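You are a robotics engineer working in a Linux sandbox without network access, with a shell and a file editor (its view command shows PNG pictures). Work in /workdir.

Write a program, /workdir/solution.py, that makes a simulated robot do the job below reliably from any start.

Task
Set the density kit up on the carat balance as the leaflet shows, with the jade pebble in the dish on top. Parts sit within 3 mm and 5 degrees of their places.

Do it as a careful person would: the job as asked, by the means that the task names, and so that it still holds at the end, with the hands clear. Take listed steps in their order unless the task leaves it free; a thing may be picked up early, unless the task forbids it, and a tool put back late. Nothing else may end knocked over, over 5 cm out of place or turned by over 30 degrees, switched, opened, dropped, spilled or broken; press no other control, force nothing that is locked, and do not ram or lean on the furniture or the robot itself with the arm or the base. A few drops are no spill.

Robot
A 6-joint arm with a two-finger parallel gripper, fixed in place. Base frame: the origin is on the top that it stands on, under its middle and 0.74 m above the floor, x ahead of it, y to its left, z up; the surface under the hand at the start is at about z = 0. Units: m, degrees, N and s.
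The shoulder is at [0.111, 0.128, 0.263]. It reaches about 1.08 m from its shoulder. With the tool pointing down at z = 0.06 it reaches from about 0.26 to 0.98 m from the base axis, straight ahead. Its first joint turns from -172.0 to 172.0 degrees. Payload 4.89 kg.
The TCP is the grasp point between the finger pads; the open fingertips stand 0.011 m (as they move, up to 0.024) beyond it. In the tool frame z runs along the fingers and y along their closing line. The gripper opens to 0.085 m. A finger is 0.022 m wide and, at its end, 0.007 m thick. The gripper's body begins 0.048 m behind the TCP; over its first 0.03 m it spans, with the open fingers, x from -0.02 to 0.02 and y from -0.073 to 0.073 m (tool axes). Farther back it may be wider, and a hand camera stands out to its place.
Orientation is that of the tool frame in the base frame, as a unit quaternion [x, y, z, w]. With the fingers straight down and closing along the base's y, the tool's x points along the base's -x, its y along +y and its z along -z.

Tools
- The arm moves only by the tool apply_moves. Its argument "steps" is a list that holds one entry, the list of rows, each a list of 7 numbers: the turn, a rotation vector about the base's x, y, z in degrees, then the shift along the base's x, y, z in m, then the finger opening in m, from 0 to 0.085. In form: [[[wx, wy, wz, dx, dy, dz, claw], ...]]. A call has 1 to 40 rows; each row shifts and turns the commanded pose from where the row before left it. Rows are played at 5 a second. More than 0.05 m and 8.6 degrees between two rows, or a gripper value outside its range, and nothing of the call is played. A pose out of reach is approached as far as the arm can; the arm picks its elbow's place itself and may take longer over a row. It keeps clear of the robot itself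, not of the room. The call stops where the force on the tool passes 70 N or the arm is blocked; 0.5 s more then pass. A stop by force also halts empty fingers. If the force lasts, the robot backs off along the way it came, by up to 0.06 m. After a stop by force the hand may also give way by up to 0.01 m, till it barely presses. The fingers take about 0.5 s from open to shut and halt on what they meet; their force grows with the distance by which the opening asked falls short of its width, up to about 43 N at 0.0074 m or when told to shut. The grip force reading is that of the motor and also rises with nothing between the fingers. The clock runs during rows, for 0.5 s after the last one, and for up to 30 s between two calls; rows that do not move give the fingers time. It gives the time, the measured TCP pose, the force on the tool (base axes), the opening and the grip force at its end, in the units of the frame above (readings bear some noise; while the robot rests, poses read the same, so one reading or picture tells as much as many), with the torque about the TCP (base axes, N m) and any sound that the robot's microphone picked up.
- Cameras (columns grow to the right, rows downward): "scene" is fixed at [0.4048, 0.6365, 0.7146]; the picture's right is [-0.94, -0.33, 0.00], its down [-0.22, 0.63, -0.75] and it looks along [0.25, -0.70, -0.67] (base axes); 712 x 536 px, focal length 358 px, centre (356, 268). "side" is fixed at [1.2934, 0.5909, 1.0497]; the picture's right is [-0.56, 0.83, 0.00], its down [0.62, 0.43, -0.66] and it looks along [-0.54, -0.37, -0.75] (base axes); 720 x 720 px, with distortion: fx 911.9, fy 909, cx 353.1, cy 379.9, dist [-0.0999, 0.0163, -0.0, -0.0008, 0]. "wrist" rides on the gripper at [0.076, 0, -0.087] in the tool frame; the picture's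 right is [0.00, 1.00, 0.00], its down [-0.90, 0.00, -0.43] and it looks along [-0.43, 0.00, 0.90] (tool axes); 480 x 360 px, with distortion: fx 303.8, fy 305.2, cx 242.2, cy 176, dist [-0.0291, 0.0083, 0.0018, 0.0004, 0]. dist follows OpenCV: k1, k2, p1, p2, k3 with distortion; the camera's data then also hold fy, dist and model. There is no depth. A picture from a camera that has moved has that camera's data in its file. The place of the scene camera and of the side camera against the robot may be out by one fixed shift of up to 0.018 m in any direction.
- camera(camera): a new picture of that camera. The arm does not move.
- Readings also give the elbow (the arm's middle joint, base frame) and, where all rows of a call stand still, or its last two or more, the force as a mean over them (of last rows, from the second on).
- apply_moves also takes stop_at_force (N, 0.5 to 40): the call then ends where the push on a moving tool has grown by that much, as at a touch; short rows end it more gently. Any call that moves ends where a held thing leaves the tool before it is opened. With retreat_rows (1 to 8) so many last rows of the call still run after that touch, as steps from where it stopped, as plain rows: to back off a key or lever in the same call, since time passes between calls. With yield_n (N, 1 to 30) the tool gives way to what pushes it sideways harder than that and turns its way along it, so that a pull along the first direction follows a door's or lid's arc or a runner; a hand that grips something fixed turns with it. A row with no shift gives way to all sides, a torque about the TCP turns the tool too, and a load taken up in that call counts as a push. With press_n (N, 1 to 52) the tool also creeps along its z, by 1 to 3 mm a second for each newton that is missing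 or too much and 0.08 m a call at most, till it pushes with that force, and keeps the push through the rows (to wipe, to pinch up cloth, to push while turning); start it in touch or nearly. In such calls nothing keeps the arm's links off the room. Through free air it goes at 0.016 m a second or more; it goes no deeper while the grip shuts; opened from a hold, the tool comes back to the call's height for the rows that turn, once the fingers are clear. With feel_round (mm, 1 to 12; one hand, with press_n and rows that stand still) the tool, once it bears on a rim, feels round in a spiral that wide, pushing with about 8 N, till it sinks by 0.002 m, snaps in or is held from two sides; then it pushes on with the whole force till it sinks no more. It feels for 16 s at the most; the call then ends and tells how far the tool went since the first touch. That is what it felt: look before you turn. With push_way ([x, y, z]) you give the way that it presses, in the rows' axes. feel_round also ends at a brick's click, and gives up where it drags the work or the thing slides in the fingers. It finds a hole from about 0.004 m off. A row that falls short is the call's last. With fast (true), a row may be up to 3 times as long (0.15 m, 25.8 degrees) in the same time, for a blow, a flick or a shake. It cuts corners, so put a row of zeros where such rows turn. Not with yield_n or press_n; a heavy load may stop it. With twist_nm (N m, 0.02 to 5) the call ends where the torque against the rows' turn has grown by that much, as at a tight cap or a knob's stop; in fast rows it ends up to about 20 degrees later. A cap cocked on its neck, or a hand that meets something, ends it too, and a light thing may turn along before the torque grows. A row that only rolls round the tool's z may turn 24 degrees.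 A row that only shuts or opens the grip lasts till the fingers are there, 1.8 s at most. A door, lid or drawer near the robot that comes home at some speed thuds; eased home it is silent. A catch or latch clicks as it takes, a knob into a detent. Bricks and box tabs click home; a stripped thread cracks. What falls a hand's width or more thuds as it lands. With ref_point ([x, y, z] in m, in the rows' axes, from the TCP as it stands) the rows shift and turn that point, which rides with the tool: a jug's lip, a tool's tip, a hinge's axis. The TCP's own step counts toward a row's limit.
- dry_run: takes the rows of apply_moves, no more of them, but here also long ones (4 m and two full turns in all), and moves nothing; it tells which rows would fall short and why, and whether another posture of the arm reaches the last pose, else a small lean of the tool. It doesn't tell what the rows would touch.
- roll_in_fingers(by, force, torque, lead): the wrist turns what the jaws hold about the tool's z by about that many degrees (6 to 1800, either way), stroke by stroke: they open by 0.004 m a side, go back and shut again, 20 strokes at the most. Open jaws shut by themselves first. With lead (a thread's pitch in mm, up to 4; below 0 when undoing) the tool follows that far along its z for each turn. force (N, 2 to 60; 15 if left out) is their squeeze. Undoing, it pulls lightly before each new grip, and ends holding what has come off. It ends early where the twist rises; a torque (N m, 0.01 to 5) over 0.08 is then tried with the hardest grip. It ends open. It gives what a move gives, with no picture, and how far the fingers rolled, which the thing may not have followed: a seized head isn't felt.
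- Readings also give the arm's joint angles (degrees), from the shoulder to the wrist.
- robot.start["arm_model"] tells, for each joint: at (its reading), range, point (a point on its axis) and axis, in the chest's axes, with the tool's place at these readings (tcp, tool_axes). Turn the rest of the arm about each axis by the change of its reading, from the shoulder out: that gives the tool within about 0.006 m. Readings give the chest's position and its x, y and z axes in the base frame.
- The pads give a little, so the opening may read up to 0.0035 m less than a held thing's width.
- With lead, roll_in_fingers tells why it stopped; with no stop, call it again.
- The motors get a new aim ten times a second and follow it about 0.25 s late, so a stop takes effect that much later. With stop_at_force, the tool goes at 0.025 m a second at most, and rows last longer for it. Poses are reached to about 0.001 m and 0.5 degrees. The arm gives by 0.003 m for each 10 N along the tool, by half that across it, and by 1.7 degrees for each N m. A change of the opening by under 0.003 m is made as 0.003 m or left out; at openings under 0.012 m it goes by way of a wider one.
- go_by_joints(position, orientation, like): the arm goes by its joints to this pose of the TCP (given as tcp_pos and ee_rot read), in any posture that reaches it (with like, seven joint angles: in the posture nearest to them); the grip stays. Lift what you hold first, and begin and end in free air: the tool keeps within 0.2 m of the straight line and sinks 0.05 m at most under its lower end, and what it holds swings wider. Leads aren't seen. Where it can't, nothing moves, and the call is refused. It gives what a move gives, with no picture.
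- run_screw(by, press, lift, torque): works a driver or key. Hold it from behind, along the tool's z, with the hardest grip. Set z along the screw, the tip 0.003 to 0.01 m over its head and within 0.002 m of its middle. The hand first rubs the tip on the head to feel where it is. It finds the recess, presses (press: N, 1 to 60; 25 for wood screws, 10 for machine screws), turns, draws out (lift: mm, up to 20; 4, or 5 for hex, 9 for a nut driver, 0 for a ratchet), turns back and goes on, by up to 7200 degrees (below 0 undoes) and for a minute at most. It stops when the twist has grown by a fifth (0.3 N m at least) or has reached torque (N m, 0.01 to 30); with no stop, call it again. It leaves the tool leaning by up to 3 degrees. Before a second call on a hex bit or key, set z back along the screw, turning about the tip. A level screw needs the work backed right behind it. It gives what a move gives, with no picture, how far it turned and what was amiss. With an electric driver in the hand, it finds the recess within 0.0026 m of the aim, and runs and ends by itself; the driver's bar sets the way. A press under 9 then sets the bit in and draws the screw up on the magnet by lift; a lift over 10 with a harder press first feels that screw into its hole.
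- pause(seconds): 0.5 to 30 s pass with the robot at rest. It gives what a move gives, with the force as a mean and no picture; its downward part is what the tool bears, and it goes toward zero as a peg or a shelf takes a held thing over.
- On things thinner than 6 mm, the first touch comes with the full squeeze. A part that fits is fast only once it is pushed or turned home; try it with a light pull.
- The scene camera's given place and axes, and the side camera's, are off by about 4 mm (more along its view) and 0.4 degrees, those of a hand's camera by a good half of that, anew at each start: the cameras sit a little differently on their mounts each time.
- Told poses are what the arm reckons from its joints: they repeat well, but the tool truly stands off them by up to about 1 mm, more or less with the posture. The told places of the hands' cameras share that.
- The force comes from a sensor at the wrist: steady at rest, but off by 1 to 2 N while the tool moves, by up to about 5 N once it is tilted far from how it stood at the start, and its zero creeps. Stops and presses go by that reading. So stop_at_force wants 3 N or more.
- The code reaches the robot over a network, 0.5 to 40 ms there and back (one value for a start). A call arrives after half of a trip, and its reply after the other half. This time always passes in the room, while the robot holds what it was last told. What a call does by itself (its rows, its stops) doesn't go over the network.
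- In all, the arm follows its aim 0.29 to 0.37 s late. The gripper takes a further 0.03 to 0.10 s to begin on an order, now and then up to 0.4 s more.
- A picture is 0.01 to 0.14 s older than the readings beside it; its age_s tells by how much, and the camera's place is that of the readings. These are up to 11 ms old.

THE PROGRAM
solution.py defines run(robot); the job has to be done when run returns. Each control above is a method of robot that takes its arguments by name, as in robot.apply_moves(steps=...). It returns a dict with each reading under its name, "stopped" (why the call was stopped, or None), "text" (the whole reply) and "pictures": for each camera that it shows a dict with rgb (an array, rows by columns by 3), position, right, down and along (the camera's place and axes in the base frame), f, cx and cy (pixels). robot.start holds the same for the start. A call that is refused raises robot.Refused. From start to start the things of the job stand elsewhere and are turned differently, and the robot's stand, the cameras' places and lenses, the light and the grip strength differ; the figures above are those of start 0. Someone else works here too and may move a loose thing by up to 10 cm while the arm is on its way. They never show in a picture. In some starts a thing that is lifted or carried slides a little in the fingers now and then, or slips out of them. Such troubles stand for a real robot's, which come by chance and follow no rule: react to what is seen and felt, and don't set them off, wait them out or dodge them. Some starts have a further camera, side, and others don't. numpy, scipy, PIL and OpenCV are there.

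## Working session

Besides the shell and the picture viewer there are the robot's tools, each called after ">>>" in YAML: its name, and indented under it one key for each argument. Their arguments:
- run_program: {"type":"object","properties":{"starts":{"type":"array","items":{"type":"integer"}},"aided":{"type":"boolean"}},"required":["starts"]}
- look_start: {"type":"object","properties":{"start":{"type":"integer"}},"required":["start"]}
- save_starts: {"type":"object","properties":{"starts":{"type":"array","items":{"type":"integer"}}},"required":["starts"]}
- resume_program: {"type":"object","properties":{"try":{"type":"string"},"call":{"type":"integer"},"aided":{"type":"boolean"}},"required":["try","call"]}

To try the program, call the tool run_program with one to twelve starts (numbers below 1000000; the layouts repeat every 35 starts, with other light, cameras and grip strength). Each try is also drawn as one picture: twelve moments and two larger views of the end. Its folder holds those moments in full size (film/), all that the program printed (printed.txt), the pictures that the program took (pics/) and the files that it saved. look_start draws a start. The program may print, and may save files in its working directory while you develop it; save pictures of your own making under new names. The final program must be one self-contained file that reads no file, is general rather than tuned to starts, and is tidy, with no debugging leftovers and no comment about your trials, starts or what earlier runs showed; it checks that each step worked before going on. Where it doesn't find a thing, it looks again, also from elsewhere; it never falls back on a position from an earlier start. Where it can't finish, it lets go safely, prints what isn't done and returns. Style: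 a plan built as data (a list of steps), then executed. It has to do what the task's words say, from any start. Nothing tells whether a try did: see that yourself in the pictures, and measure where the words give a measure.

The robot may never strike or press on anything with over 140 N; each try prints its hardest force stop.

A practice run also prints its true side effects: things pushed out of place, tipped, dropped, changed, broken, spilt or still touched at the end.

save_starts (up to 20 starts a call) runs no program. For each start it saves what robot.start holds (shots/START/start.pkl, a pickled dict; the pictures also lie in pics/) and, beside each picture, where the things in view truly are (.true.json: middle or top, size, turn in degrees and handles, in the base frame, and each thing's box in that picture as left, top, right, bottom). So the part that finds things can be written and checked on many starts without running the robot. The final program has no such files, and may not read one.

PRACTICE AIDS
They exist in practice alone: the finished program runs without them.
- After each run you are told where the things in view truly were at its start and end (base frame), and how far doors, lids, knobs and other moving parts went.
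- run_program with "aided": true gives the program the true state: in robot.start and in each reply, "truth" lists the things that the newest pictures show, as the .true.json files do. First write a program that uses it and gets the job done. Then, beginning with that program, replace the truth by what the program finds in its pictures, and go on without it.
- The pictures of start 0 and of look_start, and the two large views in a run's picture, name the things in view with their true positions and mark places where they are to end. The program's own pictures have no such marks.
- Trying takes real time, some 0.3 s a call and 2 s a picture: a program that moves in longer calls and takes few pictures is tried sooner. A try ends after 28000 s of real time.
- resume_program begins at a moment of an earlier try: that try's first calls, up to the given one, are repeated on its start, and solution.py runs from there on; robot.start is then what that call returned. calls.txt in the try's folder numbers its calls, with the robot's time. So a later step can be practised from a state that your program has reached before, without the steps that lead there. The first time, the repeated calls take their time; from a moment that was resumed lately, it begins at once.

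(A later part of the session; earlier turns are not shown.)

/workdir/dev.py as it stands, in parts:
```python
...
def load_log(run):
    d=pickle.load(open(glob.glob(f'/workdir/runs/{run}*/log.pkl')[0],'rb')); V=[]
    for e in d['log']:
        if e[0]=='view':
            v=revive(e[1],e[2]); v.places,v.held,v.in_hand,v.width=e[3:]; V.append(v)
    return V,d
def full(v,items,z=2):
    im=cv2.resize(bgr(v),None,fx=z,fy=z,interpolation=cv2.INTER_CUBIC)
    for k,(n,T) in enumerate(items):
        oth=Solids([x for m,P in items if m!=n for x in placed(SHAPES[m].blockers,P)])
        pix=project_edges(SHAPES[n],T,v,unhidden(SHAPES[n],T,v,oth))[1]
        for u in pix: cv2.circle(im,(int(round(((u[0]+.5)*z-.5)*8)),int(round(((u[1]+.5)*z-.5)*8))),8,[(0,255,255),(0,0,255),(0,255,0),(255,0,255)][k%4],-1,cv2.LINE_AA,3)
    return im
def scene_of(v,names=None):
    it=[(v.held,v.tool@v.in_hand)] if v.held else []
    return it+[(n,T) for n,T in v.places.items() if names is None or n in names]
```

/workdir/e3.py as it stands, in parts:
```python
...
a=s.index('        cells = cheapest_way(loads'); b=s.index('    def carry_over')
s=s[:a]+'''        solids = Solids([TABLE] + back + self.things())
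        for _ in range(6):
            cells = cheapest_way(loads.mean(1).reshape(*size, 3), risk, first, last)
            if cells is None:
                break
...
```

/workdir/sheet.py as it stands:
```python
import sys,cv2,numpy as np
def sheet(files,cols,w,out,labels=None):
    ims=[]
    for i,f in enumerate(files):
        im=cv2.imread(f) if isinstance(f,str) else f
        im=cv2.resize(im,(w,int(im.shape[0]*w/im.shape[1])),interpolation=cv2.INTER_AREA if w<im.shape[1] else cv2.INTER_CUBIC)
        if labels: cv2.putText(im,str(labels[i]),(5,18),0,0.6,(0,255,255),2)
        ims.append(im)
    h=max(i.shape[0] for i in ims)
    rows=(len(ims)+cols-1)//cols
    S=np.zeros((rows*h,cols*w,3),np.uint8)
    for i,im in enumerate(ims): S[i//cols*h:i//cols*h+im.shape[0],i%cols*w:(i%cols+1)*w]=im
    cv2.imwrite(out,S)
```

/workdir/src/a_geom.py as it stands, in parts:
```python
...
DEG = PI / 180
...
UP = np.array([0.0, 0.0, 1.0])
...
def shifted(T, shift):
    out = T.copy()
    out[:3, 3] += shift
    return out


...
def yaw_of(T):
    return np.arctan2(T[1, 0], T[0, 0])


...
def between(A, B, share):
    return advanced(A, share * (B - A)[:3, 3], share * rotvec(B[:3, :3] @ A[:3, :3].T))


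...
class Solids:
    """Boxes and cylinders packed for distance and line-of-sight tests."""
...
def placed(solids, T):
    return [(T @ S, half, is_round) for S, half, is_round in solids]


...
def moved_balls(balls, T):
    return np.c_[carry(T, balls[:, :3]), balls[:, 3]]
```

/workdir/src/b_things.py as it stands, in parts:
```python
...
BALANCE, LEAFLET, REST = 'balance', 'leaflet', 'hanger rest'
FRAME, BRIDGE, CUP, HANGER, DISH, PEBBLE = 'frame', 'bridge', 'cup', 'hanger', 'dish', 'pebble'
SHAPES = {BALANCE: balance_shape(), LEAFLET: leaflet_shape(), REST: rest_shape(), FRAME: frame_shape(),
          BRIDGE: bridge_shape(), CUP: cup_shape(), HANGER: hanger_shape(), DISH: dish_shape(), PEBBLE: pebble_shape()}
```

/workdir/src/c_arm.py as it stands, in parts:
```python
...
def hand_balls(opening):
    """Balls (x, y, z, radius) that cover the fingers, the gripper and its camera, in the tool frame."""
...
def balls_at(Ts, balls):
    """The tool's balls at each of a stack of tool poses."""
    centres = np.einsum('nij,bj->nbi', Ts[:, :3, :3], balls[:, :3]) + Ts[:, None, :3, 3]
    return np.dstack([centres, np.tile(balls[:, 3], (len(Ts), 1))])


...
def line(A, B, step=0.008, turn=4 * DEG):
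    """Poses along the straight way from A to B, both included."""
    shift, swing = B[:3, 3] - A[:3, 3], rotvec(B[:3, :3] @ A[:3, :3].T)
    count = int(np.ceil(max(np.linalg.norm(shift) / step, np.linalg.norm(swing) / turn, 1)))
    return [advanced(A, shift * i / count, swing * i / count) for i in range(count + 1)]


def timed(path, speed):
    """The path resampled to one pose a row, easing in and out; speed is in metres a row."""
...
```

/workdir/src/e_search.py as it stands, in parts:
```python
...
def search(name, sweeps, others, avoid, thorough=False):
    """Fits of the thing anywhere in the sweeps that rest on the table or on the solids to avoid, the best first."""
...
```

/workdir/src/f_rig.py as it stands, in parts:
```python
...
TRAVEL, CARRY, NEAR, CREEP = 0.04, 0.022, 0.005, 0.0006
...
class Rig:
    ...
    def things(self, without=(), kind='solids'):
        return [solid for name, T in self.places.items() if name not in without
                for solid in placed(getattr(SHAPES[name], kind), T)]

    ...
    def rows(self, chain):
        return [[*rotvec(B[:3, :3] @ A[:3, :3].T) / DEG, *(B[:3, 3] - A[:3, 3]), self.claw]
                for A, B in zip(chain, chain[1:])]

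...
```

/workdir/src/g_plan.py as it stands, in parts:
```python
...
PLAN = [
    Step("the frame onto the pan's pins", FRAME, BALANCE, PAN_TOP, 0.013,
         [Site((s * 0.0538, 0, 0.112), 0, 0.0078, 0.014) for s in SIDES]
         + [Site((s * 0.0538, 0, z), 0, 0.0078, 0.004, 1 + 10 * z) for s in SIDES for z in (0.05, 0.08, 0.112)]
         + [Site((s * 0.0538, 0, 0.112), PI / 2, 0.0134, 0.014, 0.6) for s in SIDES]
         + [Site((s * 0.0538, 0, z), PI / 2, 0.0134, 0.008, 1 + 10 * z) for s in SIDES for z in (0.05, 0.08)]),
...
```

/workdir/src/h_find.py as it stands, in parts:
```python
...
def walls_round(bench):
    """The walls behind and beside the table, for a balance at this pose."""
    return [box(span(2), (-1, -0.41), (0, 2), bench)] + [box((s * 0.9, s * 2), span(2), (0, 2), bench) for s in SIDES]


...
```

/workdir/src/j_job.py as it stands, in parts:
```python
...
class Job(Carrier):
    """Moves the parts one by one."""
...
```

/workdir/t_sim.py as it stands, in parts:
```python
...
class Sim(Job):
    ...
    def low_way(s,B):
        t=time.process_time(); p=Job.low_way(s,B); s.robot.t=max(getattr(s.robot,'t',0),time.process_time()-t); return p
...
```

```bash
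cd /workdir; sed -n '1,75p' runs/041_start301/notes.txt | cut -c1-150; grep -n "hanger" runs/041_start301/notes.txt | cut -c1-130 | head -20
```

```text
[8|18] seek leaflet s0.88 n2.2 c1.0 [ 629.2 -182.2    0.2] y-9.1 t0.1
[8|18] seek hanger rest s0.91 n2.5 c0.9 [330.8 -43.8  -0.8] y-0.0 t0.1
[8|18] seek bridge s0.72 n2.5 c0.9 [820.7 141.9  -0.1] y137.5 t0.1
[8|18] seek hanger s0.85 n3.3 c0.8 [344.8 169.7  -0.2] y68.7 t0.1
[8|18] seek frame s0.83 n3.7 c1.0 [825.3  32.8  -0.2] y156.5 t0.1
[8|18] seek pebble s1.00 n1.5 c1.0 [232.2 121.7  -0.4] y-142.1 t0.0
[8|18] seek dish s0.74 n1.9 c1.0 [ 314.7 -187.6   -0.7] y4.5 t0.1
[8|18] seek cup s0.81 n4.8 c1.0 [908.2 -63.4   0.3] y0.4 t0.1
[12|26] calibrate balance s0.81 n6.1 c1.0 d[-0.2 -0.2  0.1] r[ 0. -0.  0.] mount [-1.8 -1.4 -1.7] [-0.28 -0.08  0.22]
[14|30] locate frame s0.82 n1.4 c1.0 d[ 0.  -0.1  0.1] r[ 0.   0.  -0.1]
[14|30] chosen frame at [-54.  -0. 123.] w0.0078 o0.034 lean 0 cost 0.0 
[15|33] hover frame s0.86 n0.7 c1.0 d[ 0.1 -0.2  0. ] r[0. 0. 0.]
[16|35] hover frame s0.87 n0.8 c1.0 d[-0.1 -0.2  0. ] r[0.  0.  0.2]
[16|38] gripped frame w0.0079 claw0.0000 f31.6 F[-0.7, 0.3, 1.0]
[17|40] in hand frame s0.91 n0.5 c1.0 d[ 0.1 -0.  -0. ] r[-0.  -0.1  0. ]
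[17|40] way frame low [16, 16, 16, 49, 73, 84, 90, 97, 99]
[18|42] in hand frame s0.86 n0.5 c1.0 d[ 0.1 -0.1 -0. ] r[ 0.  -0.1  0. ]
[18|42] target balance s0.81 n0.6 c1.0 d[ 0.1 -0.1  0. ] r[ 0.   0.  -0.1]
[19|44] in hand frame s0.85 n0.5 c1.0 d[ 0.1 -0.1 -0. ] r[ 0.  -0.1  0. ]
[20|46] in hand frame s0.87 n0.5 c1.0 d[ 0.1 -0.2  0. ] r[ 0.1 -0.1  0. ]
[20|46] target balance s0.75 n0.6 c1.0 d[ 0.1 -0.3  0. ] r[0.  0.  0.1]
[20|48] aligned frame d[ 0.3  0.1 15.7] r[-0.1 -0.  -0.1] F[-0.58, 0.25, -1.63] None
[20|49] lowered frame d[ 0.1  0.5 -0.2] r[-0.2  0.  -0.1] F[-0.17, -0.33, -0.11] None
[21|50] in hand frame s0.92 n0.5 c1.0 d[ 0.2 -0.1  0. ] r[ 0.  -0.1 -0. ]
[24|60] seated frame s0.84 n2.0 c1.0 [550.4 -14.   66.2] y180.0 t0.2 [0.5 0.4 0.1]
[26|64] locate bridge s0.71 n1.3 c0.9 d[ 0.2 -0.1 -0. ] r[-0.   0.  -0.2]
[26|64] chosen bridge at [ -0. -35.  35.] w0.0576 o0.084 lean 0 cost 0.0 
[27|67] hover bridge s0.75 n0.6 c0.9 d[-0.2  0.1 -0. ] r[ 0.  -0.   0.3]
[28|69] hover bridge s0.74 n0.6 c0.9 d[ 0.1  0.3 -0. ] r[ 0.  -0.   0.2]
[28|74] gripped bridge w0.058 claw0.0496 f26.0 F[-0.1, 0.4, 0.3]
[29|76] in hand bridge s0.73 n0.4 c0.9 d[-0.3 -0.   0.2] r[0.  0.7 0. ]
[29|76] in hand? bridge s0.73 n0.4 c0.9 d[-0.3 -0.1  0.2] r[0.2 0.7 0.1]
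[29|76] way bridge low [16, 16, 16, 16, 33, 119, 199, 199, 197, 93]
[30|78] in hand bridge s0.19 n0.4 c0.6 d[1.  0.2 0.1] r[ 0.  -0.3 -0. ]
[30|78] in hand? bridge s0.30 n0.5 c0.8 d[23.4 -0.1 19.3] r[ 0.6 13.3  1.1]
[30|78] target balance s0.76 n0.2 c1.0 d[-0.2 -0.1 -0. ] r[-0. -0.  0.]
[31|80] in hand bridge s0.21 n0.4 c0.8 d[-0.4 -0.1  0.5] r[-0.   0.9 -0. ]
[31|80] in hand? bridge s0.29 n0.5 c0.6 d[ 0.6  0.9 11.7] r[-0.  14.6  1.2]
[31|81] trouble bridge 
[32|84] in hand bridge s0.20 n0.4 c0.5 d[-0.4 -0.6  0.1] r[-0.   0.7 -0. ]
[32|84] in hand? bridge s0.25 n0.4 c0.6 d[-19.2  -1.5   8.1] r[  0.3 -10.2  -0.1]
[32|84] way bridge low [251, 201, 199, 157, 78, 16, 19]
[33|86] in hand bridge s0.16 n0.4 c0.5 d[-0.1  0.1  0.4] r[ 0.   1.1 -0. ]
[33|86] in hand? bridge s0.31 n0.5 c0.8 d[25.4  1.3 22.2] r[ 0.9 14.2  2. ]
[33|87] trouble bridge 
[34|90] in hand bridge s0.30 n0.4 c0.5 d[-0.6  1.7  0.1] r[ 0.1 -0.5 -0. ]
[34|90] in hand? bridge s0.34 n0.4 c0.6 d[-8.5  0.4  6.2] r[ 0.6  0.1 -1.2]
[34|90] way bridge low [135, 92, 27, 19]
[35|92] in hand bridge s0.16 n0.4 c0.5 d[-1.4  0.2 -0.4] r[ 0.  -1.3 -0. ]
[35|92] in hand? bridge s0.22 n0.5 c0.8 d[26.   1.5 18.2] r[ 1.2 14.1 -0.4]
[35|93] trouble bridge 
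[36|96] in hand bridge s0.21 n0.4 c0.5 d[ 0.6 -0.6  0.4] r[-0.  1.  0.]
[36|96] in hand? bridge s0.28 n0.6 c0.6 d[-4.7  0.1 16.8] r[ 0.5  6.5 -0.6]
[36|96] way bridge low [135, 95, 31, 17, 19]
[36|97] trouble bridge 
[36|98] event bridge slipped [0.816 0.07  0.031]
[39|106] seated frame s0.18 n2.0 c1.0 [550.2 -14.7  67.9] y179.3 t0.7 [0.8 2.1 0.7]
[39|106] event frame not seated
[43|114] locate frame s0.18 n2.8 c1.0 d[-1.8 -1.   3.3] r[-0.2 -0.9 -0.1]
[47|122] seek frame s0.76 n2.3 c1.0 [384.   72.5  13.2] y-84.8 t92.8
[51|130] locate frame s0.75 n2.7 c1.0 d[-0.4 -0.   0.3] r[-0.3 -0.2 -0.1]
[55|138] seek bridge s0.70 n2.8 c0.9 [811.8  83.4   0.9] y160.2 t0.1
[57|142] locate bridge s0.70 n1.4 c0.9 d[ 0.3 -0.1 -0.5] r[-0.  -0.   0.1]
[57|142] event frame at [54. 21. 77.] w0.0078 o0.020 lean 15 cost 2.6 regrasp 93
[58|146] hover frame s0.80 n0.6 c1.0 d[-0.4 -0.8  0. ] r[ 0.3 -0.1 -0.1]
[59|148] hover frame s0.66 n0.4 c1.0 d[-1.  -0.3  0.2] r[-0.1  0.1 -0. ]
[59|153] gripped frame w0.0079 claw0.0000 f31.8 F[1.1, -0.7, 0.6]
[60|155] in hand frame s0.70 n0.1 c1.0 d[-0.2  0.9 -0. ] r[-0.1  0.1 -0.1]
[60|155] in hand? frame s0.57 n0.2 c1.0 d[  7.    0.4 -12. ] r[ -0.1 -14.3   0. ]
[60|155] way frame low [120, 120, 121, 121, 88, 90, 85, 73, 86, 86, 77, 73, 71, 55]
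[61|158] in hand frame s0.63 n0.1 c1.0 d[-0.4  0.1  0. ] r[ 0. -0. -0.]
[61|158] in hand? frame s0.79 n0.1 c1.0 d[-2.2  0.2  8.3] r[-0.5  4.5 -0.3]
[61|158] event frame slid
[62|160] in hand frame s0.72 n0.1 c1.0 d[-0.1 -0.   0. ] r[ 0. -0.  0.]
[62|160] in hand? frame s0.66 n0.2 c1.0 d[-3.5  0.  12.5] r[0.6 0.1 0.1]
2:[8|18] seek hanger rest s0.91 n2.5 c0.9 [330.8 -43.8  -0.8] y-0.0 t0.1
4:[8|18] seek hanger s0.85 n3.3 c0.8 [344.8 169.7  -0.2] y68.7 t0.1
186:[138|434] locate hanger s0.08 n1.8 c0.0 d[ 0.9 -4.3  0. ] r[-0. -0. -0.]
187:[142|442] seek hanger s0.43 n0.5 c0.3 [560.1 -98.4  75. ] y129.9 t62.0
188:[148|454] seek hanger s0.45 n1.4 c0.0 [522.2  -5.3  77.7] y1.5 t88.5
189:[154|466] seek hanger s0.42 n2.2 c0.0 [ 140.3 -281.7   -0.6] y164.0 t0.1
190:[160|478] seek hanger s0.37 n3.2 c0.0 [  40.5 -134.5   23.2] y89.9 t103.0
```

View /workdir/runs/041_start301/film.png

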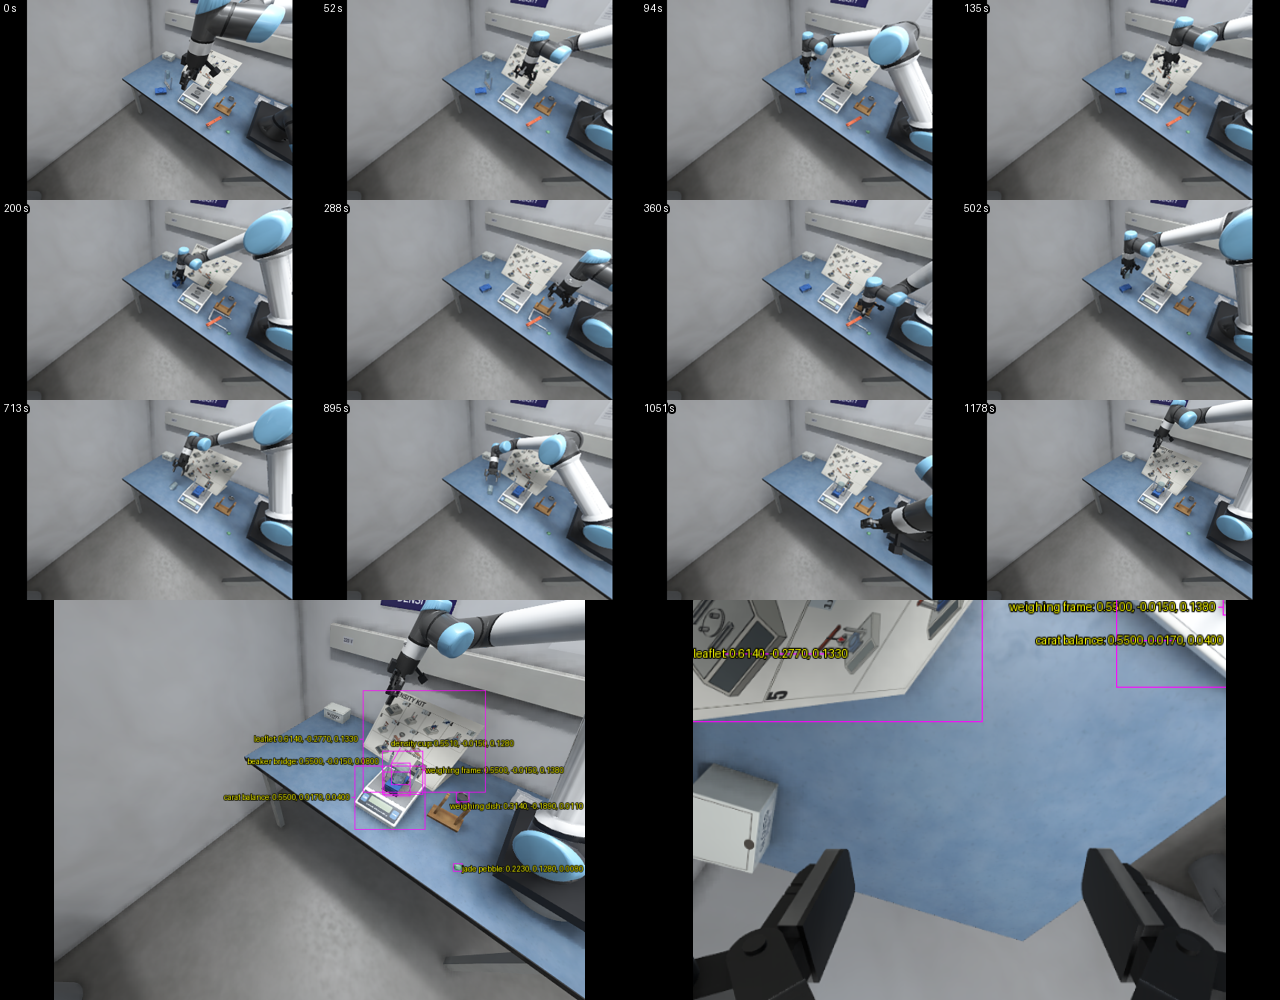

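```bash
cd /workdir && cat > /tmp/t8.py <<'EOF'
import sys; sys.path.insert(0,'/workdir')
from dev import *
V,d=load_log('041_start301')
ids=[29,30,31,32,33,34,35,36,58,59,60,61]
sheet([full(V[i],scene_of(V[i],[FRAME,HANGER])) for i in ids],4,480,'/tmp/a.png',ids)
EOF
OMP_NUM_THREADS=1 python /tmp/t8.py; sed -n '/^7[5-9] /p;/^8[0-9] /p;/^9[0-9] /p;/^15[0-9] /p' runs/041_start301/moves.txt | cut -c1-150
```

```text
75 n11 d[ 0.  0. 15.] r[0. 0. 0.] c0.0496 -> [845.  167.1  50. ] w0.058 F[0.0, 0.0, -2.3] None
77 n32 d[-294.8 -111.4   78. ] r[-0.7  0.4 42.4] c0.0496 -> [550.2  56.1 128.1] w0.0565 F[0.2, 0.3, -1.4] None
79 n13 d[ -0.1 -35.4  -4.5] r[-0.  -0.3 -0. ] c0.0496 -> [550.   21.1 123.7] w0.0565 F[-0.9, -0.2, -0.2] None
81 n9 d[  0.1  -0.4 -17.1] r[-0.1  0.3 -0.1] c0.0496 -> [550.5  21.  116.3] w0.0565 F[0.6, 0.5, 0.4] stopped in row 6: the force on the tool 
82 n4 d[0. 0. 0.] r[0. 0. 0.] c0.0496 -> [550.5  21.  116.3] w0.0565 F[0.3, 0.6, -0.1] None
83 n21 d[  0.    0.  169.3] r[0. 0. 0.] c0.0496 -> [549.6  20.7 286.1] w0.0565 F[-0.5, -0.5, -2.1] None
85 n22 d[ 210.8  -59.6 -232. ] r[ 0.2  0.  -0. ] c0.0496 -> [760.7 -39.5  54.4] w0.0565 F[-0.5, -0.1, -1.6] None
87 n7 d[-0.3  0.6 -7.3] r[-0.1  0.2  0. ] c0.0496 -> [761.6 -39.   51.8] w0.0565 F[-0.3, 0.4, 0.0] stopped in row 6: the force on the tool 
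88 n4 d[0. 0. 0.] r[0. 0. 0.] c0.0496 -> [761.6 -39.   51.8] w0.0565 F[-0.5, 0.8, -0.2] None
89 n16 d[  0.    0.  118.5] r[0. 0. 0.] c0.0496 -> [761.2 -38.8 170.3] w0.0565 F[-0.6, -0.4, -1.2] None
91 n12 d[  -0.9   89.9 -116.2] r[-0.1  0.2 -0. ] c0.0496 -> [760.4  51.8  54.2] w0.0565 F[-0.1, -0.6, -1.2] None
93 n7 d[-0.1 -0.7 -7.1] r[-0.1  0.2  0. ] c0.0496 -> [761.1  50.5  51.9] w0.0565 F[-0.5, 0.6, -0.4] stopped in row 6: the force on the tool 
94 n4 d[0. 0. 0.] r[0. 0. 0.] c0.0496 -> [761.1  50.6  51.9] w0.0565 F[-0.7, 0.3, -0.4] None
95 n16 d[  0.    0.  118.4] r[0. 0. 0.] c0.0496 -> [760.7  50.3 170.1] w0.0565 F[0.0, 0.1, -1.7] None
97 n14 d[  89.5   90.9 -116. ] r[-0.1  0.2  0. ] c0.0496 -> [815.9 105.8  66.5] w0.0493 F[-0.5, 0.2, -0.2] stopped in row 9: the held thing left th
98 n4 d[0. 0. 0.] r[0. 0. 0.] c0.0496 -> [816.1 105.9  66.4] w0.0493 F[-0.5, 0.0, 0.4] None
99 n10 d[ 0.   0.  90.5] r[0. 0. 0.] c0.0496 -> [815.6 105.8 157. ] w0.0493 F[-0.1, 0.0, -0.6] None
150 n14 d[-11.   -1.1 -44. ] r[-0.1  0.2 -0. ] c0.0198 -> [309.2  12.2  30.7] w0.0202 F[-0.1, 0.0, 0.0] None
151 n4 d[ 0.6 -0.3  0.1] r[0. 0. 0.] c0.0198 -> [309.2  12.2  30.7] w0.0202 F[-0.1, 0.1, 0.0] None
152 n4 d[ 0.6 -0.3  0.1] r[0. 0. 0.] c0.0198 -> [309.8  11.2  30.7] w0.0202 F[-0.4, 0.1, 0.7] None
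153 n5 d[0. 0. 0.] r[0. 0. 0.] c0.0000 -> [310.1  11.2  31.1] w0.0079 F[1.1, -0.7, 0.6] None
154 n12 d[ 0.  0. 15.] r[0. 0. 0.] c0.0000 -> [310.   11.5  46. ] w0.0079 F[0.0, -0.2, -1.3] None
156 n15 d[  0.   -0.  105.4] r[-0.  0. -0.] c0.0000 -> [310.2  11.5 152.1] w0.0079 F[0.3, -0.2, -1.8] None
157 n32 d[427.3 -36.  -66.7] r[  -0.2   -0.4 -155.1] c0.0000 -> [737.8 -24.7  84.8] w0.0079 F[-0.1, 0.6, -1.8] None
159 n13 d[  1.6   0.2 -39.3] r[-1.8  4.2 -0.3] c0.0000 -> [739.4 -24.1  46. ] w0.0079 F[-0.4, 0.1, -2.1] None
```

View /tmp/a.png

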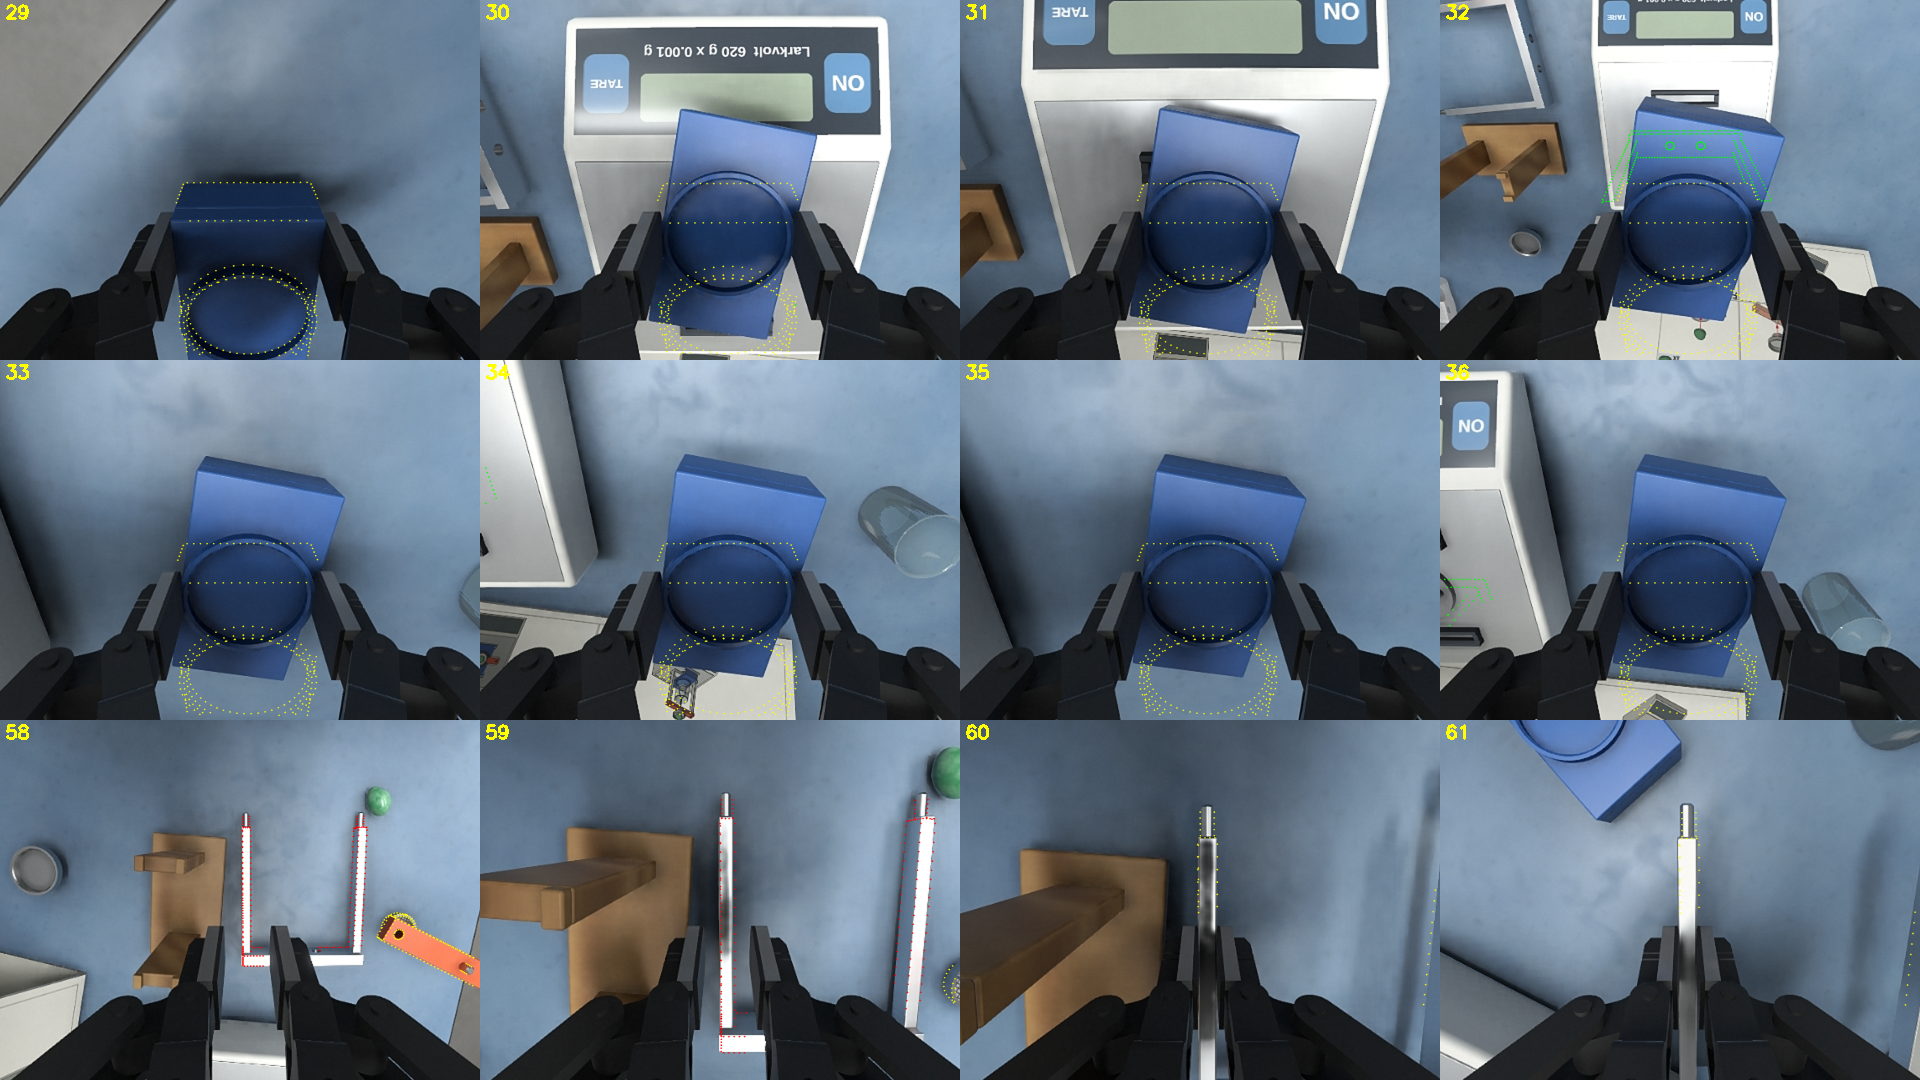

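```bash
cd /workdir && cat > t_path.py <<'EOF'
from dev import *
def job_at(d,v,seated):
    class R:
        Refused=KeyError
        start={**d['start'],'pictures':{'wrist':dict(position=[0,0,0],right=[1,0,0],down=[0,1,0],along=[0,0,1])}}
        @staticmethod
        def dry_run(steps): return {}
    j=Job(R,PLAN)
    j.places=dict(v.places); j.bench=j.places[BALANCE]; j.room=walls_round(j.bench); j.held=v.held; j.in_hand=v.in_hand; j.tool=v.tool.copy(); j.width=v.width; j.seated=seated
    return j
def lagged(rows,tau=0.15,dt=0.02):
    """first-order lag on the commanded rows (0.2 s each)"""
    out=[rows[0]]; 
    for A,B in zip(rows,rows[1:]+[rows[-1]]*5) if False else zip(rows+[rows[-1]]*4,rows[1:]+[rows[-1]]*5):
        for s in np.arange(1,11)/10:
            out.append(between(out[-1],between(A,B,s),1-np.exp(-dt/tau)))
    return out
def gaps(j,poses):
    S=Solids(j.things()); P=np.array(poses)
    return S.gaps(balls_at(P,moved_balls(SHAPES[j.held].balls,j.in_hand))),S.gaps(balls_at(P,hand_balls(j.width)))
if __name__=='__main__':
    V,d=load_log('041_start301')
    j=job_at(d,V[29],[FRAME]); B=V[31].tool.copy()
    path=[j.tool]+j.low_way(B); rows=timed(path,CARRY)
    for nm,p in (('path',path),('rows',rows),('lag.1',lagged([j.tool]+rows,.1)),('lag.2',lagged([j.tool]+rows,.2)),('lag.3',lagged([j.tool]+rows,.3))):
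        a,b=gaps(j,p); print(nm,len(p),'load',round(a.min()*1000,1),'at',(p[a.argmin()][:3,3]*1000).round(),'hand',round(b.min()*1000,1))
    a,b=gaps(j,rows)
    for T,x in zip(rows,a): print((T[:3,3]*1000).round(),round(yaw_of(T)/DEG),round(x*1000))
EOF
OMP_NUM_THREADS=1 python t_path.py; sed -n '/^def balls_in/,/^def /p' src/a_geom.py
```

```text
path 74 load 11.2 at [631.  23. 234.] hand 24.6
rows 30 load 11.1 at [627.  23. 234.] hand 25.2
lag.1 351 load 10.7 at [632.  23. 234.] hand 23.9
lag.2 351 load 8.7 at [633.  23. 232.] hand 23.7
lag.3 351 load 5.9 at [633.  23. 229.] hand 23.8
[843. 162.  52.] 48 124
[838. 149.  52.] 48 118
[828. 131.  52.] 50 111
[818. 112.  52.] 53 104
[809.  94.  52.] 56 97
[798.  76.  51.] 59 89
[783.  62.  51.] 63 77
[764.  54.  51.] 66 62
[747.  48.  59.] 69 50
[738.  45.  77.] 71 42
[729.  42.  96.] 73 35
[720.  38. 114.] 75 34
[710.  35. 133.] 76 43
[701.  32. 151.] 78 52
[692.  28. 169.] 80 45
[683.  25. 188.] 81 38
[673.  22. 206.] 83 31
[663.  21. 224.] 85 25
[648.  22. 234.] 87 17
[627.  23. 234.] 90 11
[607.  23. 234.] 90 11
[586.  28. 234.] 90 11
[567.  36. 234.] 90 14
[553.  49. 230.] 90 21
[550.  56. 211.] 90 22
[550.  56. 190.] 90 21
[550.  56. 169.] 90 21
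[550.  56. 148.] 90 21
[550.  56. 134.] 90 21
[550.  56. 128.] 90 16
def balls_in(solids):
    """Balls (x, y, z, radius) that fill the solids."""
    balls = []
    for S, half, is_round in solids:
        radius = min(half.min(), 0.01)
        step = max(1.3 * radius, 0.008)
        ticks = [np.linspace(radius - h, h - radius, 1 + int(np.ceil(2 * (h - radius) / step))) for h in half]
        if is_round:
            rim = half[0] - radius
            turns = np.linspace(0, 2 * PI, max(1, int(np.ceil(2 * PI * rim / step))), endpoint=False)
            grid = [(rim * np.cos(a), rim * np.sin(a), z) for a in turns for z in ticks[2]]
        else:
            grid = list(itertools.product(*ticks))
        balls.append(np.c_[carry(S, grid), np.full(len(grid), radius)])
    return np.vstack(balls)


def moved_balls(balls, T):
```

```bash
cd /workdir && cat > /tmp/t9.py <<'EOF'
import sys; sys.path.insert(0,'/workdir')
from t_path import *
V,d=load_log('041_start301')
j=job_at(d,V[60],[])
lift=line(j.tool,shifted(j.tool,UP*.105),.015)
S=Solids(placed(SHAPES[HANGER].solids,j.places[HANGER]))
print('frame to hanger on the lift, mm',(S.gaps(balls_at(np.array(lift),moved_balls(SHAPES[FRAME].balls,j.in_hand)))*1000).round())
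import re,collections
over=collections.Counter(); tot=collections.Counter(); low=collections.Counter(); views=collections.Counter()
for f in sorted(glob.glob('runs/03[0-8]*/notes.txt')+glob.glob('runs/04*/notes.txt')):
    L=open(f).read().splitlines()
    for i,l in enumerate(L):
        m=re.search(r'way (\w+) low \[(.*)\]',l)
        if m:
            h=eval('['+m[2]+']'); tot[m[1]]+=1; over[m[1]]+=max(h)>165
        m=re.search(r'in hand (\w+) s([\d.]+)',l)
        if m:
            views[m[1]]+=1
            s2=float(re.search(r' s([\d.]+)',L[i+1])[1]) if i+1<len(L) and 'in hand?' in L[i+1] else 0
            if float(m[2])<=.45 and s2<=.56: print(f[5:-10],l[:40],s2)
print(tot,over,views)
EOF
OMP_NUM_THREADS=1 python /tmp/t9.py; grep -H -B1 "slid$" runs/03[0-8]*/notes.txt | grep "in hand?" | grep -v " cup " | sed 's/.*in hand? //' | awk '{print}' | python -c "
import sys,re
for l in sys.stdin:
    d=[float(x) for x in re.search(r'd\[(.*?)\]',l)[1].split()]; r=[float(x) for x in re.search(r'r\[(.*?)\]',l)[1].split()]
    if max(map(abs,d))>5 or max(map(abs,r))>4: print(l.split()[0],d,r)
"
```

```text
frame to hanger on the lift, mm [28. 28. 26. 11. -4. -5. 10. 25.]
030_start22 [18|44] in hand frame s0.33 n0.5 c1.0 d[ 0.55
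034_start237 [18|48] in hand frame s0.29 n0.5 c1.0 d[ 0.4
034_start242 [111|298] in hand cup s0.16 n0.7 c1.0 d[ 0.2
034_start242 [112|300] in hand cup s0.06 n0.7 c1.0 d[ 0.14
034_start242 [113|302] in hand cup s0.07 n0.7 c1.0 d[ 0.13
040_start297 [54|150] in hand cup s0.43 n1.0 c1.0 d[0 0.56
040_start297 [71|217] in hand cup s0.44 n0.9 c1.0 d[  0.55
040_start297 [72|220] in hand cup s0.45 n0.9 c1.0 d[  0.49
040_start297 [73|222] in hand cup s0.45 n0.9 c1.0 d[  0.52
040_start299 [105|330] in hand hanger s0.44 n0.2 c0.3 0.54
041_start301 [30|78] in hand bridge s0.19 n0.4 c0.6 d 0.3
041_start301 [31|80] in hand bridge s0.21 n0.4 c0.8 d 0.29
041_start301 [32|84] in hand bridge s0.20 n0.4 c0.5 d 0.25
041_start301 [33|86] in hand bridge s0.16 n0.4 c0.5 d 0.31
041_start301 [34|90] in hand bridge s0.30 n0.4 c0.5 d 0.34
041_start301 [35|92] in hand bridge s0.16 n0.4 c0.5 d 0.22
041_start301 [36|96] in hand bridge s0.21 n0.4 c0.5 d 0.28
041_start330 [59|190] in hand cup s0.20 n0.9 c1.0 d[  0.36
041_start330 [60|192] in hand cup s0.16 n0.9 c1.0 d[0 0.38
Counter({'cup': 166, 'bridge': 118, 'hanger': 110, 'frame': 104, 'dish': 99, 'pebble': 89}) Counter({'hanger': 96, 'dish': 96, 'pebble': 89, 'bridge': 44, 'cup': 2, 'frame': 0}) Counter({'cup': 689, 'bridge': 511, 'hanger': 503, 'frame': 474, 'dish': 450})
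hanger [-0.6, 0.1, 5.2] [-0.0, 0.3, 0.0]
frame [38.8, -1.6, 8.6] [0.9, 18.0, -0.9]
frame [0.9, 0.2, -3.1] [-0.1, 7.7, 0.4]
bridge [1.3, 0.6, 10.9] [0.1, 0.8, -0.8]
hanger [-0.4, 0.6, 7.5] [-0.3, -0.1, 0.0]
hanger [0.4, -0.6, 5.5] [0.3, 0.2, 0.1]
frame [-14.8, 0.4, 5.8] [-0.1, -7.3, -0.3]
bridge [0.6, 0.1, 2.6] [-0.1, 4.1, -0.4]
hanger [0.6, 0.6, 7.4] [-0.5, 0.0, 0.0]
hanger [-0.2, 0.8, 5.5] [-0.3, -0.3, -0.2]
frame [-0.1, 0.2, 8.2] [-0.3, -0.5, -0.3]
frame [-0.4, -0.3, 5.1] [0.2, 0.2, 0.3]
hanger [-5.2, -0.4, 2.7] [0.1, -3.4, -0.3]
hanger [0.2, 0.0, 5.1] [-0.0, 0.2, -0.1]
frame [0.8, 0.2, 5.8] [-0.3, 0.3, 0.1]
hanger [0.0, -1.0, 6.2] [0.5, -0.4, 0.1]
frame [2.1, -0.4, 0.2] [-0.2, 7.5, 0.1]
frame [-2.0, 0.6, 0.7] [0.4, -7.9, 0.1]
frame [-15.2, 0.3, 22.7] [-0.6, -8.7, 0.3]
hanger [8.0, 1.0, -1.9] [-0.6, 7.8, 0.4]
bridge [19.7, -0.3, 10.6] [-0.2, 10.2, 0.0]
bridge [-3.6, 0.2, -3.7] [0.6, 10.6, -0.3]
hanger [-4.8, 0.2, 6.9] [0.1, -1.6, -0.1]
frame [2.8, -3.9, 27.6] [1.8, -0.0, -0.3]
bridge [1.8, 0.1, 3.7] [-0.2, 5.3, -0.1]
frame [-0.3, -0.3, 7.8] [0.5, -0.0, 0.0]
bridge [3.9, 0.2, -0.6] [-0.2, 4.7, -0.1]
hanger [-1.5, -0.6, 5.4] [0.4, -1.2, -0.0]
hanger [-10.0, -0.1, 21.9] [-0.1, 10.7, 0.0]
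frame [0.4, -0.5, 7.2] [0.7, -0.1, 0.2]
hanger [0.4, 0.4, 6.3] [-0.4, 0.0, -0.1]
```

```bash
cd /workdir && ls && wc -l src/*.py
```

```text
build.sh
dev.py
dims.py
dims2.py
dims3.py
e1.py
e2.py
e3.py
e4.py
e5.py
ed.py
final.py
g.py
mk_worlds.py
old
pics
refine.py
runs
s1.txt
s2.txt
s3.txt
sheet.py
shots
show.py
solution.py
src
start0
summ.py
summ.txt
t1.py
t_240.py
t_25.py
t_31.py
t_b.py
t_bal.py
t_blk.py
t_btruth.py
t_c.py
t_clean.py
t_col.py
t_crop.py
t_det.py
t_dry.py
t_fail.py
t_fb.py
t_g.py
t_hand.py
t_lie.py
t_lie2.py
t_n.py
t_odd.py
t_odd2.py
t_path.py
t_peb.py
t_pick.py
t_r2.py
t_room.py
t_room2.py
t_scene.py
t_seat.py
t_seat2.py
t_seat3.py
t_seat4.py
t_seek.py
t_self.py
t_shove.py
t_sim.py
t_slips.py
t_stat.py
t_stat2.py
t_top.py
t_way.py
t_why.py
t_why2.py
t_wire.py
t_z.py
tri.py
v
v1.py
worlds.pkl
   196 src/a_geom.py
    75 src/b_shape.py
   145 src/b_things.py
   194 src/c_arm.py
   252 src/d_vision.py
   223 src/e_search.py
   200 src/f_rig.py
   107 src/g_plan.py
   227 src/h_find.py
   202 src/i_pick.py
   131 src/i_ride.py
   368 src/j_job.py
    25 src/x_arm.py
    60 src/x_collect.py
    48 src/x_debug.py
    24 src/x_dish.py
    18 src/x_drop.py
    24 src/x_dry.py
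    24 src/x_flip.py
     6 src/x_go.py
     5 src/x_peb.py
    15 src/x_resume.py
    11 src/x_shove.py
    28 src/x_survey.py
  2608 total
```

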